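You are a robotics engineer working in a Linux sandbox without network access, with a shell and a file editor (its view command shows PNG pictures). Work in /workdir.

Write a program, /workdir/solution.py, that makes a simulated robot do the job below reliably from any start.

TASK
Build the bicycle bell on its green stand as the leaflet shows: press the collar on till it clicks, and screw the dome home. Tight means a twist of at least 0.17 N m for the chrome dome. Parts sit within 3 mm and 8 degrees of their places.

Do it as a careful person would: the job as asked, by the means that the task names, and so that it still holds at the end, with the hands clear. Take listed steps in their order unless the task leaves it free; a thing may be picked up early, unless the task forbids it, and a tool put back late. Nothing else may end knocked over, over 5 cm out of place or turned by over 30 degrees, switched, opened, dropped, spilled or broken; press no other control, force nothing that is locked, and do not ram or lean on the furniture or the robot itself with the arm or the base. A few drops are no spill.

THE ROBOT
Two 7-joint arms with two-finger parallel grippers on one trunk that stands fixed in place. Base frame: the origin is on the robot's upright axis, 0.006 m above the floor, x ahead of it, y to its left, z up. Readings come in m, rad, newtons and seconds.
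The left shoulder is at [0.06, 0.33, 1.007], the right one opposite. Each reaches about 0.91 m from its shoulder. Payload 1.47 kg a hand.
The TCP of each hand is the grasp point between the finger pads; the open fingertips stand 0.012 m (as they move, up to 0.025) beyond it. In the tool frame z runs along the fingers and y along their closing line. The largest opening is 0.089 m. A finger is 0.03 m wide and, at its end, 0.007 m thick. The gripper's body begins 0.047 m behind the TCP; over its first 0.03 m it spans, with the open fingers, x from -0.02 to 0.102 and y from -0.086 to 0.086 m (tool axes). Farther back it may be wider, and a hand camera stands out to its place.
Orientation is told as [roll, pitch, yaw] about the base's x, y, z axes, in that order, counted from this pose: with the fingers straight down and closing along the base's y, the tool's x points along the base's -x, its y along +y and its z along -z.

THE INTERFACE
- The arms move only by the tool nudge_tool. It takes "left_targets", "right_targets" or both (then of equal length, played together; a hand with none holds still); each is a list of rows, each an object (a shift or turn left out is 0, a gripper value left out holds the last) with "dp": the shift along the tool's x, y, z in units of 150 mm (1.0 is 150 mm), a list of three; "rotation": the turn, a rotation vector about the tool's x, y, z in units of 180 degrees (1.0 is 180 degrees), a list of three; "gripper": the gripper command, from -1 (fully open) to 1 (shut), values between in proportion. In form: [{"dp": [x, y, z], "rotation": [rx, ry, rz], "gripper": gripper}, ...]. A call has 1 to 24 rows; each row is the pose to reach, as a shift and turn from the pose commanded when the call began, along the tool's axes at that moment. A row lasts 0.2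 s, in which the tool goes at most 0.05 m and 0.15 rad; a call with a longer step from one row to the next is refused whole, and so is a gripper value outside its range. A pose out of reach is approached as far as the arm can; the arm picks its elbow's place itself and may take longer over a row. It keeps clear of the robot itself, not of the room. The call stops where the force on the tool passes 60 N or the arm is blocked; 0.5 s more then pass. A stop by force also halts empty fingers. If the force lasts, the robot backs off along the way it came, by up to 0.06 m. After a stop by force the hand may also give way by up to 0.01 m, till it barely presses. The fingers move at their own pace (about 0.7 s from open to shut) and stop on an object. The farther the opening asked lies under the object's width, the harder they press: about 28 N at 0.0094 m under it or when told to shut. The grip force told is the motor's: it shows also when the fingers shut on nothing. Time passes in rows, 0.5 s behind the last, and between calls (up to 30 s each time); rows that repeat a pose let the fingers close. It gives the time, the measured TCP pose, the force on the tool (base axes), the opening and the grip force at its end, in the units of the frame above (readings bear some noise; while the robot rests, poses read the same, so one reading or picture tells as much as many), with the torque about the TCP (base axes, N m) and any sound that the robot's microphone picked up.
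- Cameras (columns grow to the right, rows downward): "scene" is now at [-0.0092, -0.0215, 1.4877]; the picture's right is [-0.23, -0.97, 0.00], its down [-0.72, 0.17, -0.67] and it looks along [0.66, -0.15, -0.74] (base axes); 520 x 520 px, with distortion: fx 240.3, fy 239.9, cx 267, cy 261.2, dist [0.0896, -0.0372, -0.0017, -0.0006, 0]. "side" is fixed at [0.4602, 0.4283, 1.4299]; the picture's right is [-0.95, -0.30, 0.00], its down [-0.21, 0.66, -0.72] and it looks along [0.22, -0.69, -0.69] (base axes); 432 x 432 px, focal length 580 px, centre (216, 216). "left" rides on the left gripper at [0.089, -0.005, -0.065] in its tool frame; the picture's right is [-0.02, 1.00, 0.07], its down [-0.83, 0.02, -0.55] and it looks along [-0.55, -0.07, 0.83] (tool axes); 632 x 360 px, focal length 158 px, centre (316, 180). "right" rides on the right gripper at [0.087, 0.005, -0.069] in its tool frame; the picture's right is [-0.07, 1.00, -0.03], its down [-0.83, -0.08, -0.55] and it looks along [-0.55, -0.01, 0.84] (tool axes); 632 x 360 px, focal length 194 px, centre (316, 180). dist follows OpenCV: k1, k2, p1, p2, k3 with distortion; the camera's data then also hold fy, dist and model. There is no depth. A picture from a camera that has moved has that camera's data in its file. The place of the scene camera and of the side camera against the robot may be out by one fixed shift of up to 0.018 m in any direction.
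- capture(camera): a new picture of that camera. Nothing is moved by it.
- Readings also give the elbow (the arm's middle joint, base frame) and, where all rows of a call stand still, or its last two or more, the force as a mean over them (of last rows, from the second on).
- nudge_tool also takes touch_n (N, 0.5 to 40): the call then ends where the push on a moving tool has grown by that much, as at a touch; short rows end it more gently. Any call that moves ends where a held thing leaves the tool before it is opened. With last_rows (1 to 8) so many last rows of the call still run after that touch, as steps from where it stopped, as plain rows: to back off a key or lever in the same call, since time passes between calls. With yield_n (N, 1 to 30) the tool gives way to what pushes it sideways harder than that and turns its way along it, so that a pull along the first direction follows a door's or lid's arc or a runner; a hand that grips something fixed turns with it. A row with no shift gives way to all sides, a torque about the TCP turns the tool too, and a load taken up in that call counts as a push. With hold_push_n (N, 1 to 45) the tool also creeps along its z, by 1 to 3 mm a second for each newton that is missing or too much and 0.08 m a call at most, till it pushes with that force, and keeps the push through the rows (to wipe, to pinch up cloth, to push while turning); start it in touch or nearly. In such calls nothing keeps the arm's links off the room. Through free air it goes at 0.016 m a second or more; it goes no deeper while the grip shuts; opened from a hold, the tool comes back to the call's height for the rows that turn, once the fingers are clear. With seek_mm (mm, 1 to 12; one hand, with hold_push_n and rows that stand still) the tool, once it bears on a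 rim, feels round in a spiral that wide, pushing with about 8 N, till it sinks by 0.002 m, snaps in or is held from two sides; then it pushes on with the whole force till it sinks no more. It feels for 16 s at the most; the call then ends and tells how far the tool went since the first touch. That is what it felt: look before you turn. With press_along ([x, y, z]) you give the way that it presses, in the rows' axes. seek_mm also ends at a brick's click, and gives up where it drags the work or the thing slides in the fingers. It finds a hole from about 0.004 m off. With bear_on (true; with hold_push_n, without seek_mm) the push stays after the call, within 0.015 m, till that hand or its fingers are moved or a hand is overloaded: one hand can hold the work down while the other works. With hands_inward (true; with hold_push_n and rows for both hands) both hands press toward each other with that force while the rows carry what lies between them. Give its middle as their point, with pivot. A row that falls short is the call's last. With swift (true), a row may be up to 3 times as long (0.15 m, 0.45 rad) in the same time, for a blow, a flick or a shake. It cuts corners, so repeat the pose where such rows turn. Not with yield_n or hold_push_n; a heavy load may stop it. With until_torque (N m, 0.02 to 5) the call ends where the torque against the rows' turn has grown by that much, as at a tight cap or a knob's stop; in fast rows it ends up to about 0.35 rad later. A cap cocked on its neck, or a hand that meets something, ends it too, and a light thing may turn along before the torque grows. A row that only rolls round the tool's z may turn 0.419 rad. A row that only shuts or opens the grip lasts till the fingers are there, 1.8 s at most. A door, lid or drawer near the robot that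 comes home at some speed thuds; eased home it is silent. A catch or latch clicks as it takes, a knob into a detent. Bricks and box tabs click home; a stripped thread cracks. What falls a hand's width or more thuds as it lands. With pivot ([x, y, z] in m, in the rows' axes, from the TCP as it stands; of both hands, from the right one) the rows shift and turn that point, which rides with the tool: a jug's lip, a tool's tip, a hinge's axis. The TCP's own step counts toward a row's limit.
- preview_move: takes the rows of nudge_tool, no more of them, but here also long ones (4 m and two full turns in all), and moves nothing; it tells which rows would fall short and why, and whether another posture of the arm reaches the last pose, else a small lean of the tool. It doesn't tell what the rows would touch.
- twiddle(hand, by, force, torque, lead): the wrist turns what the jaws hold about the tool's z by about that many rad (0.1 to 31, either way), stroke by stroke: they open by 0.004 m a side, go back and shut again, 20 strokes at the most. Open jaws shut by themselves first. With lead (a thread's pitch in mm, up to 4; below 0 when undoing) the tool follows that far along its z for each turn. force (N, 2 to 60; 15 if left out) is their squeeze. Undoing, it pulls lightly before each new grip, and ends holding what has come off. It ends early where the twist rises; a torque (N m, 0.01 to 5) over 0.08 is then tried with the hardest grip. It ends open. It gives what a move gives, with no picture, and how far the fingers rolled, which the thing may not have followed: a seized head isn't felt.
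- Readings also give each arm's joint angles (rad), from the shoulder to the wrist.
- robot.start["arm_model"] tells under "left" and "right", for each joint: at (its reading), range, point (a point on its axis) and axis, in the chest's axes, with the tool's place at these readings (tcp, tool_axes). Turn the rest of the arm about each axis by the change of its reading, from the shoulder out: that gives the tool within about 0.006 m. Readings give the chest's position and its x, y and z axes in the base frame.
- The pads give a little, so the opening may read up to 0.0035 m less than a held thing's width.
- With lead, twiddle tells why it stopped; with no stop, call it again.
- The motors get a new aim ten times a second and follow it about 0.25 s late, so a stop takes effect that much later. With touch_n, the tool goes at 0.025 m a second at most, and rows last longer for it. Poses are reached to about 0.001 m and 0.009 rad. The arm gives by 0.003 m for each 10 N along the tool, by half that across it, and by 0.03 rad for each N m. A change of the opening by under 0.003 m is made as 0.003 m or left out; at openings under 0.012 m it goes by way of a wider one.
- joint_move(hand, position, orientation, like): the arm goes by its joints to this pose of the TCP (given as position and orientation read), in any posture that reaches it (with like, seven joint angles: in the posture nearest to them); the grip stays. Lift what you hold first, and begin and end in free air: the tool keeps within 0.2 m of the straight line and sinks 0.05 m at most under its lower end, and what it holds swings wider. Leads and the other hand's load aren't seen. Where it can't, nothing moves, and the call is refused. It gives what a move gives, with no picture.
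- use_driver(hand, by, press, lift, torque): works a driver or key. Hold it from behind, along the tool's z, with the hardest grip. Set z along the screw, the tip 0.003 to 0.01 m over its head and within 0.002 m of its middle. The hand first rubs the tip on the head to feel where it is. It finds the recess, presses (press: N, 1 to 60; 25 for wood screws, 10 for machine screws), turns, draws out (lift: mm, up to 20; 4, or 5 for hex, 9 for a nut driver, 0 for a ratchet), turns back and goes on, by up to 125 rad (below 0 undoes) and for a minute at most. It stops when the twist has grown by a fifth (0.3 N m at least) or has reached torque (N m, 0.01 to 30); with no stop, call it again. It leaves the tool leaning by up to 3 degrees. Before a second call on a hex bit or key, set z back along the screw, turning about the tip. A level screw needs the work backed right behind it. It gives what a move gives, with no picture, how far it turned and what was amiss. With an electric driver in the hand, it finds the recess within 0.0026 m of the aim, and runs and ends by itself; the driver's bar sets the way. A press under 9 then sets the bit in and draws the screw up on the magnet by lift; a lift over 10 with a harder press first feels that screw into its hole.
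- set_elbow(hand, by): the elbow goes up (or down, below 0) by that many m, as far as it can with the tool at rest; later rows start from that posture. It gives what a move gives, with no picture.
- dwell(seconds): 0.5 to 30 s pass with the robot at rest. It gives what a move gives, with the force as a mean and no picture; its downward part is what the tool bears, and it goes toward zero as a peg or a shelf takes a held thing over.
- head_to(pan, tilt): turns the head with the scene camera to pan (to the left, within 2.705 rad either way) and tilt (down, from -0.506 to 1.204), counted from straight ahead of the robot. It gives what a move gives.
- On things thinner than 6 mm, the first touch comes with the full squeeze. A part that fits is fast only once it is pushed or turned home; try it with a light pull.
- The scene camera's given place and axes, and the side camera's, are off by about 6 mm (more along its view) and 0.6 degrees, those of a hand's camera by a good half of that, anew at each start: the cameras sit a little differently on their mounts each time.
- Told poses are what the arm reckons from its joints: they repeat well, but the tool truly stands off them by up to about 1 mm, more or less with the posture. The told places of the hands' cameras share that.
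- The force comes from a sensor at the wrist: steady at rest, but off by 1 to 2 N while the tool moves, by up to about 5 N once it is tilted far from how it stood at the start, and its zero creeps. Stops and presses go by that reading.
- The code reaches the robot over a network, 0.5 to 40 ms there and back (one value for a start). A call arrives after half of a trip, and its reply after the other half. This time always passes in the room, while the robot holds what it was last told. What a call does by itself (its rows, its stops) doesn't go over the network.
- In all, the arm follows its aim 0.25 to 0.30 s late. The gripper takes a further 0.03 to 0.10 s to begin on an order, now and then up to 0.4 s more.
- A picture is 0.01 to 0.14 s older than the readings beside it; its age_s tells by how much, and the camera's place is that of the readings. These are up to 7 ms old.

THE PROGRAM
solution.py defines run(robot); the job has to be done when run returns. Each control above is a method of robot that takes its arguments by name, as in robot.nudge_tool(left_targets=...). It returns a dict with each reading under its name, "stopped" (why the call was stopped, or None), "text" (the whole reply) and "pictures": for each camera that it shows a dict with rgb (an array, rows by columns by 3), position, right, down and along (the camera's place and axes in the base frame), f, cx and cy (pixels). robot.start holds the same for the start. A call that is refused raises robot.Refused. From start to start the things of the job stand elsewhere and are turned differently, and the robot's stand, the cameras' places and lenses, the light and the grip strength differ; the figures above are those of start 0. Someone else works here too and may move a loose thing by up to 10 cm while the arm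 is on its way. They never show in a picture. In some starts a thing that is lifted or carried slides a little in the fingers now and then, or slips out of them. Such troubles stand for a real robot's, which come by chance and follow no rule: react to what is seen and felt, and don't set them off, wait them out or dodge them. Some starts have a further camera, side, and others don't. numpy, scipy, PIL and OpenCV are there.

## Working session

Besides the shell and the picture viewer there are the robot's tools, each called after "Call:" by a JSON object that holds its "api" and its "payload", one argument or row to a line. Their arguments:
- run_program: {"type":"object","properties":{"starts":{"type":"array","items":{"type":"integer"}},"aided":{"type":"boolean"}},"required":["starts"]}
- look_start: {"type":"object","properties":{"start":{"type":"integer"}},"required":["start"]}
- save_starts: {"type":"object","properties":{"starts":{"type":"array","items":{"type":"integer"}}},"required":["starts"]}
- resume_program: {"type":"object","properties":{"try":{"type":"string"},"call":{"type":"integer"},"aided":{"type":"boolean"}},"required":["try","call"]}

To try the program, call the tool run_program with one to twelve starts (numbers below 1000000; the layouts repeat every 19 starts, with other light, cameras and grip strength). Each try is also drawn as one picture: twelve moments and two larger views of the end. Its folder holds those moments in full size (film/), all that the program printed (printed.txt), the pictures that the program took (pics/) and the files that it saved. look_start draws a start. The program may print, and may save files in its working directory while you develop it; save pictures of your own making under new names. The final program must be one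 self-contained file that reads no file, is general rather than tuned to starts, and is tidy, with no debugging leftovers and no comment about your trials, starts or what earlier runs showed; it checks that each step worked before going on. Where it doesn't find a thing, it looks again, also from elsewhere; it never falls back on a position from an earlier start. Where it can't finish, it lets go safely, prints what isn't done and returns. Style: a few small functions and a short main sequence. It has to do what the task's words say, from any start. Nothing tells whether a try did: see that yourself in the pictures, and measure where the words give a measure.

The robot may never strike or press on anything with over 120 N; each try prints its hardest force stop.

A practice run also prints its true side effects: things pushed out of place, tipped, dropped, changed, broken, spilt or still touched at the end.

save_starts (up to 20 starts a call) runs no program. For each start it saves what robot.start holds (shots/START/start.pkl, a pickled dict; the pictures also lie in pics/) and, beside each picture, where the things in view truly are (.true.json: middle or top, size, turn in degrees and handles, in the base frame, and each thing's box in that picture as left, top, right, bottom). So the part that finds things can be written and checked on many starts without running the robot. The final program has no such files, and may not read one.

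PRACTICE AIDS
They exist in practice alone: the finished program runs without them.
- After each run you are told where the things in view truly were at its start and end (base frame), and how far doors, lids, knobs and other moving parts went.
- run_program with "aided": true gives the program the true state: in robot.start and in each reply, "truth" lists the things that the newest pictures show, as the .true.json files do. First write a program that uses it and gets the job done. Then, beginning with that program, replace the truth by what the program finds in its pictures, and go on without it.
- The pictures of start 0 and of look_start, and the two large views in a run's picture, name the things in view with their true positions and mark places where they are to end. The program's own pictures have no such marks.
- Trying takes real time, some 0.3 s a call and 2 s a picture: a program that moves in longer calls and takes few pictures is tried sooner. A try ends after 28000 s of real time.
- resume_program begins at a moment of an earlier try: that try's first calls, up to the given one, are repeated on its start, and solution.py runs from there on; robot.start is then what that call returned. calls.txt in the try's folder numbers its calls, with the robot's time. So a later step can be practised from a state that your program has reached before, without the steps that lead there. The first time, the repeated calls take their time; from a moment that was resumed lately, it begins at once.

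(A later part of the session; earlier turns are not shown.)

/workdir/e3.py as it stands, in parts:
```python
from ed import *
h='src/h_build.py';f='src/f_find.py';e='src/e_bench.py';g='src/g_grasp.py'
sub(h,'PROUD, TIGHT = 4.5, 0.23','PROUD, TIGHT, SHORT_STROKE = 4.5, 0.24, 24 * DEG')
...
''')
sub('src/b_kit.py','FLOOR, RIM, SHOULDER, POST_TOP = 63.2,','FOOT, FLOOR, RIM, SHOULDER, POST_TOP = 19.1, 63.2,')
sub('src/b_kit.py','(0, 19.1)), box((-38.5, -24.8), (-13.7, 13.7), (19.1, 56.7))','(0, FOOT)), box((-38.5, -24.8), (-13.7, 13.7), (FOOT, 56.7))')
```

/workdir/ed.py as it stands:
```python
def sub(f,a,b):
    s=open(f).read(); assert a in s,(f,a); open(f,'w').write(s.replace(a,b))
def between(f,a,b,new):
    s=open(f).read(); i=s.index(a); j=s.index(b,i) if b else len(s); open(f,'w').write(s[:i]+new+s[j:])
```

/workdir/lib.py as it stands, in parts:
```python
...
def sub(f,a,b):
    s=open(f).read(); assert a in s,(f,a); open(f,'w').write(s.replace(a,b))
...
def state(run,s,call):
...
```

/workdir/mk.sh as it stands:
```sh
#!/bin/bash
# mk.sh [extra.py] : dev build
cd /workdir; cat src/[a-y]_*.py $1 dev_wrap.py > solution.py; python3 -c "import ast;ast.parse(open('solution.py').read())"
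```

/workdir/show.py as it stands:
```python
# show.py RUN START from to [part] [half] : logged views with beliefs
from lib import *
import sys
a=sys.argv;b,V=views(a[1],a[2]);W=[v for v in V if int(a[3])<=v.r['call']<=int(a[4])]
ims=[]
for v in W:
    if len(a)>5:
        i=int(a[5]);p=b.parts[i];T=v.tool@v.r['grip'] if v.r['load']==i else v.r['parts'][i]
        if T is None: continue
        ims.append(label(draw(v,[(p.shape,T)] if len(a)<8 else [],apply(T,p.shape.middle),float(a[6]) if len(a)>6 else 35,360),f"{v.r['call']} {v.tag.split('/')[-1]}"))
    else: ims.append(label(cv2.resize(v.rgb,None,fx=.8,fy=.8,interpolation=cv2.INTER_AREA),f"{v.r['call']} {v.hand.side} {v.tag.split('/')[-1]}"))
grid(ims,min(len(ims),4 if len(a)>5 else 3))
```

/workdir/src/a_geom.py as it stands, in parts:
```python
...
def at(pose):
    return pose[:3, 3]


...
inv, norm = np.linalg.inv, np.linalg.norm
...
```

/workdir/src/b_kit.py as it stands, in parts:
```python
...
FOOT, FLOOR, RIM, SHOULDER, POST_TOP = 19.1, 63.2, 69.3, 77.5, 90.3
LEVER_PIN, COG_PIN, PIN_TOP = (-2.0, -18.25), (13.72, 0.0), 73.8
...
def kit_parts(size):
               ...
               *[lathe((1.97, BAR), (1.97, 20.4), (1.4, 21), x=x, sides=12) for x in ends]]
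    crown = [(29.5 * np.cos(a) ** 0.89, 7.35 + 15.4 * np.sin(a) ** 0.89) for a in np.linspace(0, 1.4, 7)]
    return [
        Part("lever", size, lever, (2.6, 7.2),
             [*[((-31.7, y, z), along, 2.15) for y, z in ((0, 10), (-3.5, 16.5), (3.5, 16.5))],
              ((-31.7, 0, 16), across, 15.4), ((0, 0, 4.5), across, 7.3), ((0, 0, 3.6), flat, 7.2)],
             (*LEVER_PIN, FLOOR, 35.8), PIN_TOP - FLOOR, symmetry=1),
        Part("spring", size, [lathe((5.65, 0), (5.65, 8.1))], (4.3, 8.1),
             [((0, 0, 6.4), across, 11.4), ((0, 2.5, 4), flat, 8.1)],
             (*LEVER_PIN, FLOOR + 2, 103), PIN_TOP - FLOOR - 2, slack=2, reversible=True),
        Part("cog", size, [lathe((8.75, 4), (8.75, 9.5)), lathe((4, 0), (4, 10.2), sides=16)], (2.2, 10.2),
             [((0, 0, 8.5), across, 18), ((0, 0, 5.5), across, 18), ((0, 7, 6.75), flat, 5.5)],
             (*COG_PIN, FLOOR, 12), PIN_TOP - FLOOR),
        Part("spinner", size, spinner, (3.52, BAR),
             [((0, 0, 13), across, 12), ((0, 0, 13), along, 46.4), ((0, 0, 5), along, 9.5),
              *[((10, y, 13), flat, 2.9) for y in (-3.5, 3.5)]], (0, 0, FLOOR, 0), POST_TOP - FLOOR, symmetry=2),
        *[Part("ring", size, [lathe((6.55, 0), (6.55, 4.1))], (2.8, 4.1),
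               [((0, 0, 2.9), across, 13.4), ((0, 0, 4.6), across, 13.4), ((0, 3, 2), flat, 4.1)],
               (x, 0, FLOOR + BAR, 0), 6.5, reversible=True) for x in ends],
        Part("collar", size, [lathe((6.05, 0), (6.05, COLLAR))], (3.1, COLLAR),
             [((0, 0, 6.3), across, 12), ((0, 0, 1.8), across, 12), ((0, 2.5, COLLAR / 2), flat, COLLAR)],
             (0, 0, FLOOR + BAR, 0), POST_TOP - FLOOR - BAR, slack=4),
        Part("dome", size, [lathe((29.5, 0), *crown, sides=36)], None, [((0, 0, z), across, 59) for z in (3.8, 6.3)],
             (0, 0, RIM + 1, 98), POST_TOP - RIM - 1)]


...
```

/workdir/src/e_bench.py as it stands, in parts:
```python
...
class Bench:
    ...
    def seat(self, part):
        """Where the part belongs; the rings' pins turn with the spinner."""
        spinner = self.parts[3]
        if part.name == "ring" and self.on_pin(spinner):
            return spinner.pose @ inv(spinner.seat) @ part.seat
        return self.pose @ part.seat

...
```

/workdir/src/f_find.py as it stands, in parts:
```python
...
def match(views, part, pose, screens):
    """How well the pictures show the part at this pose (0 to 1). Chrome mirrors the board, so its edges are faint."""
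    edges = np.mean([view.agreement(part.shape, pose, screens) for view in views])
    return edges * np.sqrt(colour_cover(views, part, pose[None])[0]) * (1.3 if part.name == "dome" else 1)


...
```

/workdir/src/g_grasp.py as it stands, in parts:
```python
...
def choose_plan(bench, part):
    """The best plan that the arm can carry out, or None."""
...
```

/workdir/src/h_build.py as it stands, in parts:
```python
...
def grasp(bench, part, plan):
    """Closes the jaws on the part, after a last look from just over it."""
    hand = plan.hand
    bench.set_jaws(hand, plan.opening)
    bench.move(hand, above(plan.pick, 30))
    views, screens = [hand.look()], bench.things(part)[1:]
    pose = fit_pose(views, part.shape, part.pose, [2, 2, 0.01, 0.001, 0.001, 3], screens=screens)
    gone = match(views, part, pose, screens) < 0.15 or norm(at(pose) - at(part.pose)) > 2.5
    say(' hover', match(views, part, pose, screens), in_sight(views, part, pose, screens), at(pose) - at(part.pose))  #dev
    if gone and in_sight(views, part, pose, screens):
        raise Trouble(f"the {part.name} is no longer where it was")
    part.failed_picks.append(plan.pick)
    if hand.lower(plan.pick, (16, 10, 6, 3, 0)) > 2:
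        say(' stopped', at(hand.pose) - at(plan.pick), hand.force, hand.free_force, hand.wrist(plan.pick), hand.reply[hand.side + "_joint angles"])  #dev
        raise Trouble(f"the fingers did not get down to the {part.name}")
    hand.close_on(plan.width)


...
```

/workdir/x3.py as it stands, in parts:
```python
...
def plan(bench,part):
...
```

```bash
cd /workdir && python3 - <<'E'
from ed import *
k='src/b_kit.py'
sub(k,'''[((0, 0, 8.5), across, 18), ((0, 0, 5.5), across, 18), ((0, 7, 6.75), flat, 5.5)],
             (*COG_PIN, FLOOR, 12), PIN_TOP - FLOOR),''','''[((0, 0, 6), across, 18), ((0, 0, 8.5), across, 18), ((0, 7, 6.75), flat, 5.5)],
             (*COG_PIN, FLOOR, 12), PIN_TOP - FLOOR, slack=3),''')
sub(k,'((0, 0, 6.4), across, 11.4)','((0, 0, 5.6), across, 11.4)')
sub(k,'slack=2, reversible=True','slack=2.8, reversible=True')
sub(k,'((0, 0, 6.3), across, 12)','((0, 0, 5.3), across, 12)')
sub('src/h_build.py','''    gone = match(views, part, pose, screens) < 0.15 or norm(at(pose) - at(part.pose)) > 2.5
''','''    gone = match(views, part, pose, screens) < 0.15 or norm(at(pose) - at(part.pose)) > 2 + 0.05 * plan.width
''')
E
cat t23.py | head -40; python3 - <<'E'
from lib import *
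for run,s in ((36,48),(36,40),(36,42),(36,45)):
    b,V=state(run,s,90); del V
    for i,p in enumerate(b.parts):
        if p.name in('spring','cog','collar'):
            t=time.time();pl=choose_plan(b,p)
        p.pose=b.seat(p);p.fitted=True;p.lost=False
E
```

```text
# Monte-Carlo planner coverage: t23.py START CALL N seed
import os;os.environ['OMP_NUM_THREADS']=os.environ['OPENBLAS_NUM_THREADS']='1'
from lib import *
import sys,lib
lib.say=lambda *a:None
s,N,seed=map(int,sys.argv[1:4]);rng=np.random.default_rng(seed)
b,V=state(22,s,85);first=[p.pose for p in b.parts]
def drop(p,i):
    while True:
        ref=b.pegs(p)[0] if b.pegs(p) else first[i]
        a=rng.uniform(0,6.28);d=rng.uniform(8,100);xy=at(ref)+d*np.array([np.cos(a),np.sin(a),0])
        tip=p.name in('spring','collar') and rng.random()<.3
        T=shift(*xy)@turn(z=rng.uniform(0,6.28))@turn(x=np.pi/2*tip)
        if apply(inv(b.board_pose),xy)[1]>85*b.size or apply(inv(b.board_pose),xy)[1]<-125: continue
        sk=apply(T,p.shape.sparse);g=b.ground.under(sk)
        if np.ptp(g)>1 or g.max()>at(b.pose)[2]+3: continue
        T=shift(z=np.max(g-sk[:,2]))@T
        if gap(p.shape,shift(z=1)@T,b.things(p))>.5: return T
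mode=sys.argv[4] if len(sys.argv)>4 else ''
def drop2(p,i):
    while True:
        a=rng.uniform(0,6.28);k=b.size
        x,y={'bell':rng.uniform(9,24)*np.array([np.cos(a),np.sin(a)]),'stand':(rng.uniform(-70,70),rng.uniform(-60,60)),'gap':(rng.uniform(b.next_edge,-222*k),rng.uniform(-100,80)),'edge':(rng.uniform(-200,200),rng.uniform(-125,-100)*k)}[rng.choice(mode.split(','))]
        tip=p.name in('spring','collar') and rng.random()<.4
        T=b.pose@shift(x,y)@turn(z=rng.uniform(0,6.28))@turn(x=np.pi/2*tip if p.name!='cog' else rng.choice([0,40,180])*DEG)@shift(*-p.shape.middle)
        sk=apply(T,p.shape.sparse);z=rng.choice([-BOARD_THICKNESS,0,FOOT,FLOOR,FLOOR+2] if mode!='bell' else [FLOOR,FLOOR+2])*k
        T=shift(z=at(b.pose)[2]+z-sk[:,2].min())@T
        if gap(p.shape,shift(z=1)@T,b.things(p))>.3 and min(s.distances(apply(inv(q),[[*apply(T,p.shape.middle)[:2],at(b.pose)[2]+z-.5]]))[0] for s,q in b.things(p))<0: return T
if mode: drop=drop2
for n in range(N):
    i=rng.choice([0,1,1,2,3,4,6,6,7] if not mode else [1,2,4,6] if mode=='bell' else [0,1,2,3,4,6])
    for k,p in enumerate(b.parts): p.fitted=False;p.lost=False;p.failed_picks=[]
    for k,p in enumerate(b.parts): p.pose=b.seat(p) if k<i else first[k];p.fitted=k<i
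    p=b.parts[i];p.pose=drop(p,i);out=f'{p.name} {apply(inv(b.pose),p.middle()).round()} lean {lean(p.pose)/DEG:.0f}:';t=time.time()
    for k in range(5):
        pl=choose_plan(b,p)
        if not pl:
            try: h,A,B=choose_push(b,p)
            except Trouble: out+=' NONE';break
            w=at(B)-at(A);p.pose=shift(*w-3*unit(w))@p.pose;sk=apply(p.pose,p.shape.sparse);p.pose=shift(z=min(0,np.max(b.ground.under(sk)-sk[:,2])))@p.pose
plan spring right FIT w 12.01 26.01 tilt [-0.  0.] ends 0 at [ -2. -19.  69.] yaw -92 grip [ 0.  0. 28.] room 1.84
plan cog right FIT w 18.96 32.96 tilt [-0.  0.] ends 0 at [14.  0. 67.] yaw -168 grip [ 5.  0. 29.] room 4
plan collar right FIT w 12.64 26.64 tilt [ 0. -0.] ends 0 at [-0. -0. 82.] yaw 0 grip [ 0. -0. 28.] room 3.49
plan spring right FIT w 10.37 24.37 tilt [0. 0.] ends 0 at [ -2. -17.  59.] yaw 103 grip [ 5.  0. 27.] room 1.57
plan cog right FIT w 16.38 30.38 tilt [ 0. -0.] ends 0 at [12.  0. 58.] yaw -168 grip [ 5.  0. 28.] room 3.85
plan collar right FIT w 10.92 24.92 tilt [-0.  0.] ends 0 at [-0. -0. 71.] yaw 0 grip [ 0. -0. 27.] room 2.61
plan spring left FIT w 12.05 26.05 tilt [-0. -0.] ends 0 at [ -2. -19.  69.] yaw -92 grip [ 0.  0. 28.] room 1.74
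plan cog left FIT w 19.02 33.02 tilt [-0.  0.] ends 0 at [15.  0. 67.] yaw -168 grip [ 5.  0. 29.] room 4
plan collar left FIT w 12.68 26.68 tilt [11. 11.] ends 0 at [ 0.  0. 82.] yaw 90 grip [ 4. -0. 28.] room 2.59
plan spring right FIT w 10.54 24.54 tilt [-0. -0.] ends 0 at [ -2. -17.  60.] yaw -137 grip [-9. -0. 27.] room 0.57
plan cog right FIT w 16.64 30.64 tilt [-0. -0.] ends 0 at [13.  0. 58.] yaw -168 grip [ 5.  0. 28.] room 4
plan collar right FIT w 11.1 16.1 tilt [-0.  0.] ends 0 at [-0. -0. 72.] yaw 0 grip [ 0. -0. 27.] room 2.35
```

```bash
cd /workdir && ./mk.sh; cp -r src old/v27
```

```text
(no output)
```

Call:
{"api": "run_program", "payload": {
  "starts": [48,57,62,65,70,72,73,74,75,58,60,59],
  "aided": true
}}

```text
start 48: the program ran to its end; ended at 1304 s after 650 calls; force stops 0; side effects: none; picture: runs/037_start48/film.png
truly, at the start (base frame, m): thumb lever middle [0.511, -0.299, 0.766], turned -88.0 degrees; lever spring middle [0.696, -0.096, 0.766], turned -93.0 degrees; cog middle [0.617, -0.076, 0.766], turned 33.0 degrees; spinner middle [0.527, -0.205, 0.766], turned -51.0 degrees; striker ring middle [0.567, -0.252, 0.766], turned -111.0 degrees; striker ring middle [0.554, -0.304, 0.766], turned -114.0 degrees; collar middle [0.645, -0.271, 0.765], turned -104.0 degrees; chrome dome middle [0.6, -0.401, 0.767], turned -31.0 degrees; black lock nut middle [0.635, 0.136, 0.763], turned -104.0 degrees; lock washer middle [0.639, 0.193, 0.764], turned -104.0 degrees; hub cone middle [0.694, 0.121, 0.764], turned -104.0 degrees; snap ring middle [0.703, 0.198, 0.764], turned -104.0 degrees; bell base middle [0.635, -0.175, 0.803], turned -104.0 degrees; bicycle bell board middle [0.631, -0.174,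 0.755], turned -104.0 degrees; driver middle [0.767, 0.113, 0.765], turned -104.0 degrees; hub sprocket middle [0.708, 0.291, 0.763], turned -104.0 degrees
truly, at the end (base frame, m): thumb lever middle [0.617, -0.16, 0.833], turned -105.0 degrees; lever spring middle [0.619, -0.169, 0.828], turned 178.0 degrees; cog middle [0.634, -0.19, 0.827], turned 11.0 degrees; spinner middle [0.637, -0.176, 0.833], turned -104.0 degrees; striker ring middle [0.642, -0.16, 0.839], turned -110.0 degrees; striker ring middle [0.633, -0.194, 0.839], turned -115.0 degrees; collar middle [0.637, -0.176, 0.841], turned -96.0 degrees; chrome dome middle [0.637, -0.176, 0.841], turned -75.0 degrees; lock washer middle [0.639, 0.193, 0.764], turned -104.0 degrees; black lock nut middle [0.635, 0.136, 0.763], turned -104.0 degrees; hub cone middle [0.694, 0.121, 0.764], turned -104.0 degrees; snap ring middle [0.703, 0.198, 0.764], turned -104.0 degrees; hub sprocket middle [0.708, 0.291, 0.763], turned -104.0 degrees; driver middle [0.767, 0.113, 0.765], turned -104.0 degrees; ball cage middle [0.79, 0.193, 0.765], turned -104.0 degrees; ball ring middle [0.809, 0.278, 0.761], turned -104.0 degrees
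Trouble: the dome slipped out of the fingers
The bell is built.

start 57: the program ran to its end; ended at 1355 s after 671 calls; force stops 0; side effects: none; picture: runs/037_start57/film.png
truly, at the start (base frame, m): thumb lever middle [0.591, -0.018, 0.758], turned 111.0 degrees; lever spring middle [0.734, -0.034, 0.758], turned -95.0 degrees; cog middle [0.654, -0.027, 0.758], turned 144.0 degrees; spinner middle [0.64, 0.067, 0.758], turned -164.0 degrees; striker ring middle [0.632, -0.208, 0.758], turned -77.0 degrees; striker ring middle [0.627, -0.261, 0.758], turned 83.0 degrees; collar middle [0.712, -0.215, 0.757], turned -95.0 degrees; chrome dome middle [0.56, -0.324, 0.755], turned -153.0 degrees; black lock nut middle [0.641, 0.195, 0.754], turned -95.0 degrees; hub cone middle [0.7, 0.19, 0.756], turned -95.0 degrees; snap ring middle [0.697, 0.264, 0.755], turned -95.0 degrees; hub sprocket middle [0.688, 0.354, 0.755], turned -95.0 degrees; bell base middle [0.687, -0.121, 0.795], turned -95.0 degrees; driver middle [0.771, 0.193, 0.757], turned -95.0 degrees
truly, at the end (base frame, m): thumb lever middle [0.665, -0.109, 0.825], turned -96.0 degrees; lever spring middle [0.668, -0.118, 0.82], turned -99.0 degrees; cog middle [0.686, -0.136, 0.819], turned 140.0 degrees; spinner middle [0.687, -0.122, 0.824], turned -93.0 degrees; striker ring middle [0.685, -0.141, 0.83], turned -107.0 degrees; striker ring middle [0.687, -0.104, 0.83], turned 85.0 degrees; collar middle [0.687, -0.122, 0.833], turned -97.0 degrees; chrome dome middle [0.687, -0.122, 0.833], turned -16.0 degrees; black lock nut middle [0.641, 0.195, 0.754], turned -95.0 degrees; lock washer middle [0.637, 0.25, 0.755], turned -95.0 degrees; hub cone middle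 [0.7, 0.19, 0.756], turned -95.0 degrees; snap ring middle [0.697, 0.264, 0.755], turned -95.0 degrees; hub sprocket middle [0.688, 0.354, 0.755], turned -95.0 degrees; driver middle [0.771, 0.193, 0.757], turned -95.0 degrees; ball cage middle [0.781, 0.272, 0.748], turned -95.0 degrees; ball ring middle [0.786, 0.356, 0.752], turned -95.0 degrees
The bell is built.

start 62: the program ran to its end; ended at 2213 s after 1070 calls; force stops 0; side effects: none; picture: runs/037_start62/film.png
truly, at the start (base frame, m): thumb lever middle [0.702, 0.069, 0.767], turned -14.0 degrees; lever spring middle [0.705, -0.089, 0.772], turned 179.0 degrees; cog middle [0.63, -0.074, 0.772], turned 148.0 degrees; spinner middle [0.737, 0.021, 0.773], turned 38.0 degrees; striker ring middle [0.591, -0.244, 0.772], turned -89.0 degrees; striker ring middle [0.58, -0.295, 0.772], turned 84.0 degrees; collar middle [0.666, -0.26, 0.772], turned -101.0 degrees; chrome dome middle [0.618, -0.388, 0.773], turned -42.0 degrees; black lock nut middle [0.635, 0.142, 0.771], turned -101.0 degrees; lock washer middle [0.636, 0.199, 0.772], turned -101.0 degrees; hub cone middle [0.695, 0.13, 0.772], turned -101.0 degrees; snap ring middle [0.7, 0.207, 0.771], turned -101.0 degrees; driver middle [0.769, 0.125, 0.773], turned -101.0 degrees; hub sprocket middle [0.701, 0.301, 0.771], turned -101.0 degrees; bell base middle [0.652, -0.168, 0.808], turned -101.0 degrees; bicycle bell board middle [0.648, -0.167, 0.762], turned -101.0 degrees
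truly, at the end (base frame, m): thumb lever middle [0.631, -0.156, 0.837], turned -103.0 degrees; lever spring middle [0.633, -0.164, 0.832], turned 87.0 degrees; cog middle [0.648, -0.183, 0.831], turned 140.0 degrees; spinner middle [0.651, -0.17, 0.836], turned 78.0 degrees; striker ring middle [0.654, -0.153, 0.842], turned -91.0 degrees; collar middle [0.651, -0.17, 0.844], turned -102.0 degrees; chrome dome middle [0.651, -0.17, 0.845], turned 131.0 degrees; lock washer middle [0.636, 0.199, 0.772], turned -101.0 degrees; black lock nut middle [0.635, 0.142, 0.771], turned -101.0 degrees; hub cone middle [0.695, 0.13, 0.772], turned -101.0 degrees; snap ring middle [0.7, 0.207, 0.771], turned -101.0 degrees; hub sprocket middle [0.701, 0.301, 0.771], turned -101.0 degrees; driver middle [0.769, 0.125, 0.773], turned -101.0 degrees; ball cage middle [0.788, 0.207, 0.772], turned -101.0 degrees; ball ring middle [0.802, 0.293, 0.768], turned -101.0 degrees; axle stand middle [0.791, 0.4, 0.826], turned -101.0 degrees
Trouble: the lever slipped out of the fingers
Trouble: the lever cannot be taken where it lies
Trouble: the lever cannot be taken where it lies
Trouble: the lever cannot be taken where it lies
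Trouble: the lever cannot be taken where it lies
Trouble: the lever cannot be taken where it lies
Trouble: the spinner slipped out of the fingers
The bell is built.

start 65: the program ran to its end; ended at 1886 s after 916 calls; force stops 0; side effects: none; picture: runs/037_start65/film.png
truly, at the start (base frame, m): thumb lever middle [0.555, 0.147, 0.761], turned -133.0 degrees; lever spring middle [0.66, 0.217, 0.76], turned -75.0 degrees; cog middle [0.584, 0.197, 0.76], turned -98.0 degrees; spinner middle [0.635, 0.252, 0.76], turned 67.0 degrees; striker ring middle [0.624, 0.023, 0.76], turned -82.0 degrees; striker ring middle [0.637, -0.027, 0.76], turned 120.0 degrees; collar middle [0.7, 0.043, 0.76], turned -75.0 degrees; chrome dome middle [0.71, -0.134, 0.749], turned -88.0 degrees; black lock nut middle [0.495, 0.398, 0.757], turned -75.0 degrees; bell base middle [0.645, 0.121, 0.796], turned -75.0 degrees; lock washer middle [0.471, 0.449, 0.758], turned -75.0 degrees; hub cone middle [0.553, 0.413, 0.759], turned -75.0 degrees; bicycle bell board middle [0.642, 0.12, 0.75], turned -75.0 degrees; snap ring middle [0.525, 0.483, 0.758], turned -75.0 degrees; driver middle [0.62, 0.441, 0.76], turned -75.0 degrees
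truly, at the end (base frame, m): thumb lever middle [0.622, 0.125, 0.825], turned -75.0 degrees; lever spring middle [0.628, 0.119, 0.821], turned -92.0 degrees; cog middle [0.65, 0.108, 0.82], turned -104.0 degrees; spinner middle [0.647, 0.121, 0.825], turned 104.0 degrees; striker ring middle [0.642, 0.138, 0.831], turned -128.0 degrees; striker ring middle [0.651, 0.105, 0.831], turned 89.0 degrees; collar middle [0.647, 0.121, 0.833], turned -85.0 degrees; chrome dome middle [0.619, -0.066, 0.761], turned -22.0 degrees; hub cone middle [0.553, 0.413, 0.759], turned -75.0 degrees; snap ring middle [0.525, 0.483, 0.758], turned -75.0 degrees; hub sprocket middle [0.485, 0.566, 0.758], turned -75.0 degrees; driver middle [0.62, 0.441, 0.76], turned -75.0 degrees; ball cage middle [0.602, 0.521, 0.758], turned -75.0 degrees; ball ring middle [0.578, 0.602, 0.755], turned -75.0 degrees; axle stand middle [0.522, 0.692, 0.811], turned -75.0 degrees; hub gear board middle [0.495, 0.681, 0.75], turned -75.0 degrees
Not done: dome

start 70: the program ran to its end; ended at 1338 s after 664 calls; force stops 0; side effects: none; picture: runs/037_start70/film.png
truly, at the start (base frame, m): thumb lever middle [0.614, 0.009, 0.769], turned 115.0 degrees; lever spring middle [0.692, -0.13, 0.769], turned -101.0 degrees; cog middle [0.618, -0.115, 0.769], turned -155.0 degrees; spinner middle [0.566, -0.095, 0.769], turned 177.0 degrees; striker ring middle [0.58, -0.281, 0.769], turned -115.0 degrees; striker ring middle [0.57, -0.33, 0.769], turned -93.0 degrees; collar middle [0.654, -0.296, 0.768], turned -101.0 degrees; chrome dome middle [0.664, -0.342, 0.77], turned 81.0 degrees; black lock nut middle [0.615, 0.123, 0.766], turned -97.0 degrees; lock washer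 middle [0.613, 0.177, 0.767], turned -97.0 degrees; hub cone middle [0.673, 0.116, 0.768], turned -97.0 degrees; snap ring middle [0.672, 0.188, 0.767], turned -97.0 degrees; bell base middle [0.639, -0.206, 0.803], turned -101.0 degrees; hub sprocket middle [0.667, 0.277, 0.767], turned -97.0 degrees; driver middle [0.743, 0.116, 0.769], turned -97.0 degrees; bicycle bell board middle [0.636, -0.206, 0.759], turned -101.0 degrees
truly, at the end (base frame, m): thumb lever middle [0.622, -0.194, 0.831], turned -102.0 degrees; lever spring middle [0.624, -0.202, 0.827], turned -61.0 degrees; cog middle [0.639, -0.221, 0.826], turned -164.0 degrees; spinner middle [0.642, -0.208, 0.831], turned 78.0 degrees; striker ring middle [0.646, -0.192, 0.837], turned -116.0 degrees; striker ring middle [0.638, -0.225, 0.837], turned -108.0 degrees; collar middle [0.642, -0.208, 0.839], turned -89.0 degrees; chrome dome middle [0.642, -0.208, 0.839], turned -106.0 degrees; black lock nut middle [0.615, 0.123, 0.766], turned -97.0 degrees; lock washer middle [0.613, 0.177, 0.767], turned -97.0 degrees; hub cone middle [0.673, 0.116, 0.768], turned -97.0 degrees; snap ring middle [0.672, 0.188, 0.767], turned -97.0 degrees; hub sprocket middle [0.667, 0.277, 0.767], turned -97.0 degrees; driver middle [0.743, 0.116, 0.769], turned -97.0 degrees; ball cage middle [0.755, 0.194, 0.768], turned -97.0 degrees; ball ring middle [0.763, 0.276, 0.764], turned -97.0 degrees
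Trouble: the cog slipped out of the fingers
The bell is built.

start 72: the program ran to its end; ended at 1331 s after 667 calls; force stops 0; side effects: none; picture: runs/037_start72/film.png
truly, at the start (base frame, m): thumb lever middle [0.61, -0.115, 0.758], turned 144.0 degrees; lever spring middle [0.748, -0.07, 0.757], turned -94.0 degrees; cog middle [0.669, -0.064, 0.757], turned 84.0 degrees; spinner middle [0.693, -0.303, 0.757], turned 100.0 degrees; striker ring middle [0.65, -0.242, 0.757], turned 100.0 degrees; striker ring middle [0.647, -0.295, 0.757], turned -84.0 degrees; collar middle [0.729, -0.248, 0.757], turned -94.0 degrees; chrome dome middle [0.723, -0.374, 0.758], turned -88.0 degrees; black lock nut middle [0.651, 0.157, 0.754], turned -94.0 degrees; lock washer middle [0.646, 0.213, 0.755], turned -94.0 degrees; hub cone middle [0.711, 0.153, 0.755], turned -94.0 degrees; snap ring middle [0.707, 0.227, 0.755], turned -94.0 degrees; hub sprocket middle [0.696, 0.318, 0.754], turned -94.0 degrees; driver middle [0.783, 0.157, 0.756], turned -94.0 degrees
truly, at the end (base frame, m): thumb lever middle [0.683, -0.146, 0.823], turned -94.0 degrees; lever spring middle [0.686, -0.154, 0.818], turned -111.0 degrees; cog middle [0.705, -0.172, 0.817], turned 67.0 degrees; spinner middle [0.706, -0.157, 0.823], turned 87.0 degrees; striker ring middle [0.706, -0.14, 0.829], turned 102.0 degrees; striker ring middle [0.705, -0.175, 0.829], turned -113.0 degrees; collar middle [0.706, -0.157, 0.831], turned -90.0 degrees; chrome dome middle [0.706, -0.157, 0.831], turned 77.0 degrees; lock washer middle [0.646, 0.213, 0.755], turned -94.0 degrees; black lock nut middle [0.651, 0.157, 0.754], turned -94.0 degrees; hub cone middle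 [0.711, 0.153, 0.755], turned -94.0 degrees; snap ring middle [0.707, 0.227, 0.755], turned -94.0 degrees; hub sprocket middle [0.696, 0.318, 0.754], turned -94.0 degrees; driver middle [0.783, 0.157, 0.756], turned -94.0 degrees; ball cage middle [0.792, 0.237, 0.756], turned -94.0 degrees; ball ring middle [0.795, 0.322, 0.752], turned -94.0 degrees
Trouble: the dome bears too soon
Trouble: the dome bears too soon
The bell is built.

start 73: the program ran to its end; ended at 1747 s after 867 calls; force stops 0; side effects: none; picture: runs/037_start73/film.png
truly, at the start (base frame, m): thumb lever middle [0.606, -0.086, 0.748], turned -54.0 degrees; lever spring middle [0.741, -0.024, 0.758], turned -90.0 degrees; cog middle [0.665, -0.024, 0.758], turned 90.0 degrees; spinner middle [0.729, 0.108, 0.758], turned 110.0 degrees; striker ring middle [0.659, -0.197, 0.757], turned -81.0 degrees; striker ring middle [0.659, -0.247, 0.757], turned 99.0 degrees; collar middle [0.735, -0.197, 0.757], turned -90.0 degrees; chrome dome middle [0.655, -0.33, 0.759], turned 1.0 degrees; black lock nut middle [0.629, 0.197, 0.756], turned -90.0 degrees; lock washer middle [0.619, 0.252, 0.757], turned -90.0 degrees; hub cone middle [0.689, 0.197, 0.757], turned -90.0 degrees; snap ring middle [0.679, 0.271, 0.756], turned -90.0 degrees; hub sprocket middle [0.662, 0.361, 0.756], turned -90.0 degrees; driver middle [0.76, 0.206, 0.758], turned -90.0 degrees; bell base middle [0.704, -0.11, 0.792], turned -90.0 degrees; ball cage middle [0.763, 0.288, 0.757], turned -90.0 degrees
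truly, at the end (base frame, m): thumb lever middle [0.686, -0.1, 0.821], turned -95.0 degrees; lever spring middle [0.69, -0.108, 0.816], turned -110.0 degrees; cog middle [0.707, -0.125, 0.815], turned 82.0 degrees; spinner middle [0.707, -0.111, 0.821], turned 89.0 degrees; striker ring middle [0.707, -0.095, 0.826], turned -141.0 degrees; striker ring middle [0.707, -0.128, 0.826], turned 121.0 degrees; collar middle [0.708, -0.111, 0.829], turned -94.0 degrees; chrome dome middle [0.708, -0.111, 0.829], turned 16.0 degrees; lock washer middle [0.619, 0.252, 0.757], turned -90.0 degrees; black lock nut middle [0.629, 0.197, 0.756], turned -90.0 degrees; hub cone middle [0.689, 0.197, 0.757], turned -90.0 degrees; snap ring middle [0.679, 0.271, 0.756], turned -90.0 degrees; hub sprocket middle [0.662, 0.361, 0.756], turned -90.0 degrees; driver middle [0.76, 0.206, 0.758], turned -90.0 degrees; ball cage middle [0.763, 0.288, 0.757], turned -90.0 degrees; ball ring middle [0.761, 0.373, 0.753], turned -90.0 degrees
Trouble: the ring slipped out of the fingers
The bell is built.

start 74: the program ran to its end; ended at 1396 s after 691 calls; force stops 0; side effects: none; picture: runs/037_start74/film.png
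truly, at the start (base frame, m): thumb lever middle [0.551, -0.139, 0.755], turned 172.0 degrees; lever spring middle [0.676, -0.001, 0.754], turned 122.0 degrees; cog middle [0.605, -0.002, 0.754], turned -99.0 degrees; spinner middle [0.643, 0.156, 0.74], turned 175.0 degrees; striker ring middle [0.604, -0.164, 0.754], turned -96.0 degrees; striker ring middle [0.605, -0.211, 0.754], turned -86.0 degrees; collar middle [0.684, -0.142, 0.748], turned 154.0 degrees; chrome dome middle [0.659, -0.315, 0.75], turned -142.0 degrees; black lock nut middle [0.566, 0.214, 0.754], turned -89.0 degrees; lock washer middle [0.555, 0.27, 0.755], turned -89.0 degrees; hub cone middle [0.627, 0.215, 0.755], turned -89.0 degrees; snap ring middle [0.616, 0.291, 0.755], turned -89.0 degrees; driver middle [0.699, 0.227, 0.756], turned -89.0 degrees; bell base middle [0.643, -0.082, 0.787], turned -89.0 degrees; hub sprocket middle [0.596, 0.382, 0.754], turned -89.0 degrees; bicycle bell board middle [0.64, -0.082, 0.745], turned -89.0 degrees
truly, at the end (base frame, m): thumb lever middle [0.624, -0.074, 0.813], turned -88.0 degrees; lever spring middle [0.629, -0.08, 0.809], turned 120.0 degrees; cog middle [0.646, -0.095, 0.808], turned -104.0 degrees; spinner middle [0.646, -0.082, 0.813], turned -89.0 degrees; striker ring middle [0.646, -0.098, 0.819], turned -93.0 degrees; striker ring middle [0.646, -0.066, 0.819], turned -121.0 degrees; collar middle [0.646, -0.082, 0.821], turned 117.0 degrees; chrome dome middle [0.646, -0.082, 0.821], turned 100.0 degrees; lock washer middle [0.555, 0.27, 0.755], turned -89.0 degrees; black lock nut middle [0.566, 0.214, 0.754], turned -89.0 degrees; hub cone middle [0.627, 0.215, 0.755], turned -89.0 degrees; snap ring middle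 [0.616, 0.291, 0.755], turned -89.0 degrees; hub sprocket middle [0.596, 0.382, 0.754], turned -89.0 degrees; driver middle [0.699, 0.227, 0.756], turned -89.0 degrees; ball cage middle [0.701, 0.309, 0.748], turned -89.0 degrees; ball ring middle [0.696, 0.396, 0.752], turned -89.0 degrees
The bell is built.

start 75: the program ran to its end; ended at 1544 s after 773 calls; force stops 0; side effects: none; picture: runs/037_start75/film.png
truly, at the start (base frame, m): thumb lever middle [0.642, 0.073, 0.77], turned -108.0 degrees; lever spring middle [0.713, -0.048, 0.77], turned 57.0 degrees; cog middle [0.641, -0.042, 0.77], turned 92.0 degrees; spinner middle [0.564, 0.091, 0.758], turned -119.0 degrees; striker ring middle [0.622, -0.205, 0.77], turned 78.0 degrees; striker ring middle [0.618, -0.253, 0.77], turned -92.0 degrees; collar middle [0.696, -0.226, 0.764], turned -86.0 degrees; chrome dome middle [0.675, -0.393, 0.759], turned 3.0 degrees; bell base middle [0.671, -0.127, 0.803], turned -95.0 degrees; bicycle bell board middle [0.667, -0.127, 0.76], turned -95.0 degrees; black lock nut middle [0.605, 0.184, 0.768], turned -91.0 degrees; lock washer middle [0.596, 0.238, 0.769], turned -91.0 degrees
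truly, at the end (base frame, m): thumb lever middle [0.653, -0.117, 0.83], turned -96.0 degrees; lever spring middle [0.657, -0.125, 0.826], turned 53.0 degrees; cog middle [0.673, -0.141, 0.825], turned 85.0 degrees; spinner middle [0.674, -0.128, 0.83], turned -95.0 degrees; striker ring middle [0.676, -0.112, 0.835], turned 78.0 degrees; striker ring middle [0.673, -0.145, 0.835], turned -37.0 degrees; collar middle [0.674, -0.128, 0.837], turned -92.0 degrees; chrome dome middle [0.674, -0.128, 0.838], turned -87.0 degrees; lock washer middle [0.596, 0.238, 0.769], turned -91.0 degrees; black lock nut middle [0.605, 0.184, 0.768], turned -91.0 degrees; hub cone middle [0.663, 0.183, 0.77], turned -91.0 degrees; snap ring middle [0.655, 0.255, 0.769], turned -91.0 degrees; hub sprocket middle [0.64, 0.343, 0.769], turned -91.0 degrees; driver middle [0.733, 0.191, 0.771], turned -91.0 degrees; ball cage middle [0.737, 0.27, 0.77], turned -91.0 degrees; ball ring middle [0.736, 0.353, 0.766], turned -91.0 degrees
Trouble: the ring slipped out of the fingers
The bell is built.

start 58: the program ran to its end; ended at 1337 s after 666 calls; force stops 0; side effects: none; picture: runs/037_start58/film.png
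truly, at the start (base frame, m): thumb lever middle [0.602, 0.048, 0.755], turned -28.0 degrees; lever spring middle [0.752, 0.052, 0.758], turned 93.0 degrees; cog middle [0.664, 0.061, 0.764], turned 42.0 degrees; spinner middle [0.579, -0.052, 0.752], turned -103.0 degrees; striker ring middle [0.649, -0.106, 0.764], turned -99.0 degrees; striker ring middle [0.646, -0.155, 0.764], turned -94.0 degrees; collar middle [0.724, -0.132, 0.758], turned 100.0 degrees; chrome dome middle [0.675, -0.27, 0.759], turned 90.0 degrees; black lock nut middle [0.643, 0.298, 0.762], turned -93.0 degrees; bell base middle [0.697, -0.024, 0.798], turned -93.0 degrees; lock washer middle [0.637, 0.351, 0.763], turned -93.0 degrees; bicycle bell board middle [0.694, -0.024, 0.754], turned -93.0 degrees; hub cone middle [0.701, 0.294, 0.763], turned -93.0 degrees
truly, at the end (base frame, m): thumb lever middle [0.679, -0.016, 0.826], turned -92.0 degrees; lever spring middle [0.683, -0.023, 0.821], turned 95.0 degrees; cog middle [0.7, -0.039, 0.82], turned 30.0 degrees; spinner middle [0.701, -0.026, 0.825], turned -91.0 degrees; striker ring middle [0.701, -0.008, 0.831], turned -97.0 degrees; striker ring middle [0.7, -0.043, 0.831], turned -92.0 degrees; collar middle [0.7, -0.026, 0.833], turned 91.0 degrees; chrome dome middle [0.7, -0.026, 0.834], turned -146.0 degrees; black lock nut middle [0.643, 0.298, 0.762], turned -93.0 degrees; hub cone middle [0.701, 0.294, 0.763], turned -93.0 degrees; snap ring middle [0.696, 0.366, 0.763], turned -93.0 degrees; hub sprocket middle [0.684, 0.453, 0.762], turned -93.0 degrees; driver middle [0.77, 0.3, 0.764], turned -93.0 degrees; ball cage middle [0.777, 0.377, 0.756], turned -93.0 degrees; ball ring middle [0.779, 0.459, 0.76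], turned -93.0 degrees; axle stand middle [0.755, 0.557, 0.813], turned -93.0 degrees
The bell is built.

start 60: the program ran to its end; ended at 1494 s after 742 calls; force stops 0; side effects: none; picture: runs/037_start60/film.png
truly, at the start (base frame, m): thumb lever middle [0.7, 0.335, 0.759], turned -153.0 degrees; cog middle [0.619, 0.201, 0.759], turned -157.0 degrees; spinner middle [0.555, 0.144, 0.743], turned 104.0 degrees; striker ring middle [0.649, 0.032, 0.759], turned -93.0 degrees; striker ring middle [0.659, -0.017, 0.759], turned -60.0 degrees; collar middle [0.723, 0.047, 0.759], turned -78.0 degrees; chrome dome middle [0.625, -0.098, 0.757], turned -120.0 degrees; lock washer middle [0.518, 0.467, 0.758], turned -78.0 degrees; black lock nut middle [0.538, 0.416, 0.757], turned -78.0 degrees; hub cone middle [0.596, 0.428, 0.758], turned -78.0 degrees; snap ring middle [0.572, 0.497, 0.758], turned -78.0 degrees; hub sprocket middle [0.537, 0.58, 0.757], turned -78.0 degrees; driver middle [0.663, 0.451, 0.759], turned -78.0 degrees; ball cage middle [0.649, 0.53, 0.759], turned -78.0 degrees; ball ring middle [0.629, 0.611, 0.755], turned -78.0 degrees; axle stand middle [0.58, 0.701, 0.809], turned -78.0 degrees
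truly, at the end (base frame, m): thumb lever middle [0.65, 0.131, 0.822], turned -79.0 degrees; cog middle [0.677, 0.112, 0.816], turned -164.0 degrees; spinner middle [0.674, 0.126, 0.822], turned 100.0 degrees; striker ring middle [0.672, 0.142, 0.827], turned -169.0 degrees; striker ring middle [0.677, 0.109, 0.827], turned -91.0 degrees; collar middle [0.674, 0.126, 0.83], turned -90.0 degrees; chrome dome middle [0.674, 0.126, 0.83], turned 133.0 degrees; black lock nut middle [0.538, 0.416, 0.757], turned -78.0 degrees; lock washer middle [0.518, 0.467, 0.758], turned -78.0 degrees; hub cone middle [0.596, 0.428, 0.758], turned -78.0 degrees; snap ring middle [0.572, 0.497, 0.758], turned -78.0 degrees; hub sprocket middle [0.537, 0.58, 0.757], turned -78.0 degrees; driver middle [0.663, 0.451, 0.759], turned -78.0 degrees; ball cage middle [0.649, 0.53, 0.759], turned -78.0 degrees; ball ring middle [0.629, 0.611, 0.755], turned -78.0 degrees; axle stand middle [0.58, 0.701, 0.809], turned -78.0 degrees
Trouble: no way is free for the left hand
The bell is built.

start 59: the program ran to its end; ended at 1226 s after 608 calls; force stops 0; side effects: none; picture: runs/037_start59/film.png
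truly, at the start (base frame, m): thumb lever middle [0.611, 0.049, 0.759], turned -175.0 degrees; cog middle [0.613, -0.117, 0.77], turned -116.0 degrees; spinner middle [0.704, -0.037, 0.77], turned -151.0 degrees; striker ring middle [0.586, -0.273, 0.77], turned -84.0 degrees; striker ring middle [0.579, -0.319, 0.77], turned 96.0 degrees; collar middle [0.655, -0.283, 0.77], turned 82.0 degrees; chrome dome middle [0.687, -0.366, 0.771], turned -40.0 degrees; black lock nut middle [0.609, 0.119, 0.77], turned -96.0 degrees; lock washer middle [0.605, 0.174, 0.771], turned -96.0 degrees; hub cone middle [0.669, 0.113, 0.771], turned -96.0 degrees; snap ring middle [0.666, 0.188, 0.771], turned -96.0 degrees; driver middle [0.74, 0.116, 0.772], turned -96.0 degrees; hub sprocket middle [0.658, 0.278, 0.77], turned -96.0 degrees; bell base middle [0.637, -0.201, 0.802], turned -98.0 degrees; ball cage middle [0.751, 0.196, 0.764], turned -96.0 degrees; bicycle bell board middle [0.634, -0.2, 0.761], turned -98.0 degrees
truly, at the end (base frame, m): thumb lever middle [0.614, -0.189, 0.828], turned -96.0 degrees; cog middle [0.633, -0.212, 0.823], turned -128.0 degrees; spinner middle [0.634, -0.199, 0.828], turned 84.0 degrees; striker ring middle [0.636, -0.183, 0.833], turned -81.0 degrees; striker ring middle [0.633, -0.215, 0.833], turned 99.0 degrees; collar middle [0.634, -0.2, 0.835], turned 83.0 degrees; chrome dome middle [0.634, -0.2, 0.836], turned -82.0 degrees; lock washer middle [0.605, 0.174, 0.771], turned -96.0 degrees; black lock nut middle [0.609, 0.119, 0.77], turned -96.0 degrees; hub cone middle [0.669, 0.113, 0.771], turned -96.0 degrees; snap ring middle [0.666, 0.188, 0.771], turned -96.0 degrees; hub sprocket middle [0.658, 0.278, 0.77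], turned -96.0 degrees; driver middle [0.74, 0.116, 0.772], turned -96.0 degrees; ball cage middle [0.751, 0.196, 0.764], turned -96.0 degrees; ball ring middle [0.757, 0.28, 0.768], turned -96.0 degrees; axle stand middle [0.736, 0.382, 0.823], turned -96.0 degrees
The bell is built.
```

```bash
cd /workdir; sed -E "s/ +/ /g" runs/037_start65/full.txt | grep -E "dome" | cut -c1-150 | head -9; echo; sed -E "s/ +/ /g" runs/037_start62/full.txt | grep -E "lever|push" | grep -v "True$" | cut -c1-150 | head -30; echo; sed -E "s/ +/ /g" runs/037_start72/full.txt | grep -E "stroke|Trouble" | cut -c1-100 | head -20
```

```text
#81 search dome [0.54] [261.3 -3.1 -12.6] lean 0 | true d [ 0.4 -1.9 0.5] tilt 0
#438 confirm dome 0.58 [262.6 -2.7 -12.6] lean 0 | true d [-0.2 -0.8 0.5] tilt 0
#439 plan dome right interim w 60.78 74.78 tilt [-0. -0.] ends 0 at [175. -74. -0.] yaw 105 grip [ 0. 0. 22.] room 1.97
#467 confirm dome 0.74 [176.1 -74.9 -0. ] lean 0 | true d [ 0.5 -0.2 -0. ] tilt 0
#468 plan dome right interim w 60.78 74.78 tilt [-0. -0.] ends 0 at [175. -74. -0.] yaw 105 grip [ 0. 0. 22.] room 1.93
#496 confirm dome 0.6 [175.2 -74.7 -0. ] lean 0 | true d [ 0.5 -0. -0. ] tilt 0
#499 plan dome left interim w 60.78 74.78 tilt [-0. -0.] ends 0 at [175. -74. -0.] yaw 15 grip [ 0. 0. 22.] room 1.94
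#528 confirm dome 0.58 [175.9 -74.2 -0. ] lean 0 | true d [-0.1 0.5 -0. ] tilt 0
#530 plan dome left interim w 60.78 74.78 tilt [-0. -0.] ends 0 at [175. -74. -0.] yaw 15 grip [-0. 0. 22.] room 1.92

#81 search lever [0.43 0.38 0.03] [-240.9 9.8 -5.2] lean 20 | true d [-2.5 1.7 -2.1] tilt 22
#91 confirm lever 0.57 [-241.9 9.8 -5.9] lean 22 | true d [-2.9 0.4 -1.4] tilt 22
#92 plan lever left FIT w 2.17 16.17 tilt [ 6. -12.] ends 0 at [ -2. -18. 64.] yaw -54 grip [ 2. -32. 31.] room 4
Trouble: the lever slipped out of the fingers
#131 search lever [0.54] [-250.6 10.2 -3.4] lean 95 | true d [-1.6 1.4 -1.9] tilt 90
#141 confirm lever 0.54 [-251.7 10.5 -4.4] lean 90 | true d [-2.3 0.3 -1.7] tilt 90
Trouble: the lever cannot be taken where it lies
#167 search lever [0.53] [-250.2 10.2 -3. ] lean 94 | true d [-1.7 1.6 -2.4] tilt 90
#177 confirm lever 0.62 [-251.8 10.5 -4.2] lean 90 | true d [-2.3 0. -1.8] tilt 90
Trouble: the lever cannot be taken where it lies
#203 search lever [0.55] [-250.5 10.1 -3.4] lean 95 | true d [-1.5 1.2 -1.9] tilt 90
#213 confirm lever 0.59 [-251.6 10.5 -4.2] lean 90 | true d [-2.2 0.1 -1.9] tilt 90
Trouble: the lever cannot be taken where it lies
#239 search lever [0.5] [-250.3 10.2 -3. ] lean 95 | true d [-1.6 1.5 -2.4] tilt 90
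#249 confirm lever 0.61 [-251.7 10.5 -4.3] lean 90 | true d [-2.3 0. -1.8] tilt 90
Trouble: the lever cannot be taken where it lies
#275 search lever [0.54] [-250.3 10.3 -3.2] lean 96 | true d [-1.8 1.4 -2. ] tilt 90
#285 confirm lever 0.59 [-251.4 10.5 -4.4] lean 90 | true d [-2.4 0.2 -1.7] tilt 90
Trouble: the lever cannot be taken where it lies
#311 search lever [0.52] [-250.9 10.1 -4. ] lean 95 | true d [-1.8 1.3 -1.5] tilt 90
#321 confirm lever 0.53 [-251.8 10.4 -4.9] lean 90 | true d [-2.3 0.3 -1.4] tilt 90
#325 plan lever right interim w 2.17 7.17 tilt [53. 48.] ends 96 at [-121. -50. 10.] yaw -180 grip [-21. 32. 14.] room 0.55
#354 confirm lever 0.54 [-119.6 -48.8 8.6] lean 92 | true d [-2.4 1.1 -2.4] tilt 90
#356 plan lever left interim w 2.17 11.17 tilt [-31. 53.] ends 8 at [-127. -20. 1.] yaw 60 grip [-13. 32. 33.] room 1.84
#392 confirm lever 0.58 [-124.9 -18.4 -0.1] lean 0 | true d [ 2.6 1.9 -0.8] tilt 0
#393 plan lever right FIT w 2.17 16.17 tilt [-0. -0.] ends 0 at [ -2. -18. 64.] yaw 126 grip [ 0. 32. 32.] room 4
#430 review lever [0.54 0.51 0.47 0.25 0.17] [ 0.17 0.1 -0.6 ] -0.41 [ -2.2 -18.2 63.1] lean 1 | true d [0.2 3.1 0.1] tilt 0

#511 stroke -0.38 [ 0.6 -1.1 1. ] 10.0 -67.91
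Trouble: the dome bears too soon
#539 stroke 0.42 [-0.7 -1.7 3.1] 40.0 -89.91
#544 stroke 0.02 [-2.8 1.3 3. ] 40.0 -90.14
#549 stroke 0.32 [0.6 0. 0.2] -20.0 -12.9
Trouble: the dome bears too soon
#577 stroke 0.12 [-2.3 -0.8 1.9] 30.0 -89.62
#582 stroke 0.72 [0.6 0.3 3.8] 30.0 -89.91
#587 stroke 0.12 [-1.1 -1.4 3.2] 30.0 -90.02
#592 stroke 0.22 [-0.1 -0.5 3.8] 30.0 -90.14
#597 stroke 0.22 [-0.9 -1.6 3.5] 30.0 -90.02
#602 stroke 0.62 [-2.5 -1.6 4.2] 30.0 -89.62
#607 stroke -0.58 [ 0.4 -1.2 2.7] 20.0 -89.85
#612 stroke -0.28 [ 0.9 -0.7 0.8] -80.0 -54.73
```

```bash
cd /workdir && python3 - <<'E'
import glob,re
for f in sorted(glob.glob('runs/03[67]*/full.txt')):
    out=[];n=0;tw=[];st=''
    for l in open(f):
        l=re.sub(' +',' ',l).replace('[ ','[').replace(' ]',']');w=l.split()
        if ' stroke ' in l:
            n+=1
            if float(w[-1])>-88: out.append(f'{n}:{float(w[-2]):.0f}@{float(w[-1]):.0f}')
        if ' twist ' in l: tw.append(float(w[2]))
        if ' stand ' in l: st=' '.join(w[4:])
    print(f[5:16],n,*out,'| tw',len(tw),[round(x) for x in tw[:2]+tw[-3:]],'| stand',st)
E
python3 show.py 37 62 134 141 0 45
```

```text
036_start39 14 14:-20@-42 | tw 19 [70, 70, 133, 234, 350] | stand [1.01 -0.91] -2.28
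036_start40 11 4:10@-6 11:-40@-72 | tw 22 [68, 60, 231, 241, 251] | stand [1.72 -1.28] 1.88
036_start41 15 15:-80@-17 | tw 31 [61, 70, 209, 230, 260] | stand [-1.19 -0.19] -3.11
036_start42 11 11:-70@-71 | tw 20 [70, 60, 120, 140, 370] | stand [0.26 0.32] -0.48
036_start44 12 12:-70@-80 | tw 19 [72, 72, 187, 76, 328] | stand [4.97 -0.14] -6.46
036_start45 11 11:-100@-69 | tw 23 [55, 54, 115, 118, 258] | stand [2.31 -2.71] -2.51
036_start47 13 13:0@-8 | tw 23 [70, 80, 39, 210, 310] | stand [0.59 -0.03] -0.44
036_start48 0 | tw 0 [] | stand [2.74 0.42] -0.6
036_start49 10 10:-20@-66 | tw 15 [80, 90, 120, 120, 521] | stand [0.16 -0.15] 0.09
036_start50 11 11:-50@-13 | tw 29 [90, 110, 210, 221, 472] | stand [-0.26 -1.08] -0.96
036_start52 14 14:-40@-12 | tw 21 [60, 70, 140, 130, 370] | stand [0.47 -0.36] -0.26
036_start56 14 14:-50@-14 | tw 27 [81, 91, 210, 200, 300] | stand [0.58 -0.73] -0.42
037_start48 10 10:-100@-68 | tw 14 [80, 100, 101, 151, 511] | stand [0.84 -0.96] -0.11
037_start57 11 11:-130@-33 | tw 26 [131, 131, 250, 230, 360] | stand [0.36 -0.44] -0.7
037_start58 14 14:-70@-38 | tw 19 [80, 80, 140, 140, 390] | stand [1.2 -1.2] 1.37
037_start59 10 10:-80@-86 | tw 15 [91, 101, 121, 131, 281] | stand [1.38 -0.7] 1.09
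037_start60 15 15:-30@-16 | tw 26 [58, 78, 168, 178, 309] | stand [0.85 0.07] -1.17
037_start62 11 11:-70@-82 | tw 21 [100, 110, 170, 180, 521] | stand [0.66 -0.75] -0.18
037_start65 0 | tw 0 [] | stand [0.05 -0.09] -0.02
037_start70 14 14:-40@-85 | tw 26 [81, 81, 201, 190, 331] | stand [0.67 -0.61] -0.22
037_start72 12 1:10@-68 4:-20@-13 12:-80@-55 | tw 19 [111, 111, 231, 221, 251] | stand [0.69 -0.48] -0.32
037_start73 14 6:-20@-26 14:-50@-9 | tw 81 [20, 20, 210, 220, 469] | stand [1.54 -1.9] -0.96
037_start74 15 15:-90@-42 | tw 12 [100, 99, 110, 120, 500] | stand [0.35 -0.04] 0.33
037_start75 14 14:-110@-13 | tw 25 [91, 81, 179, 199, 350] | stand [0.85 -0.65] -0.29
```

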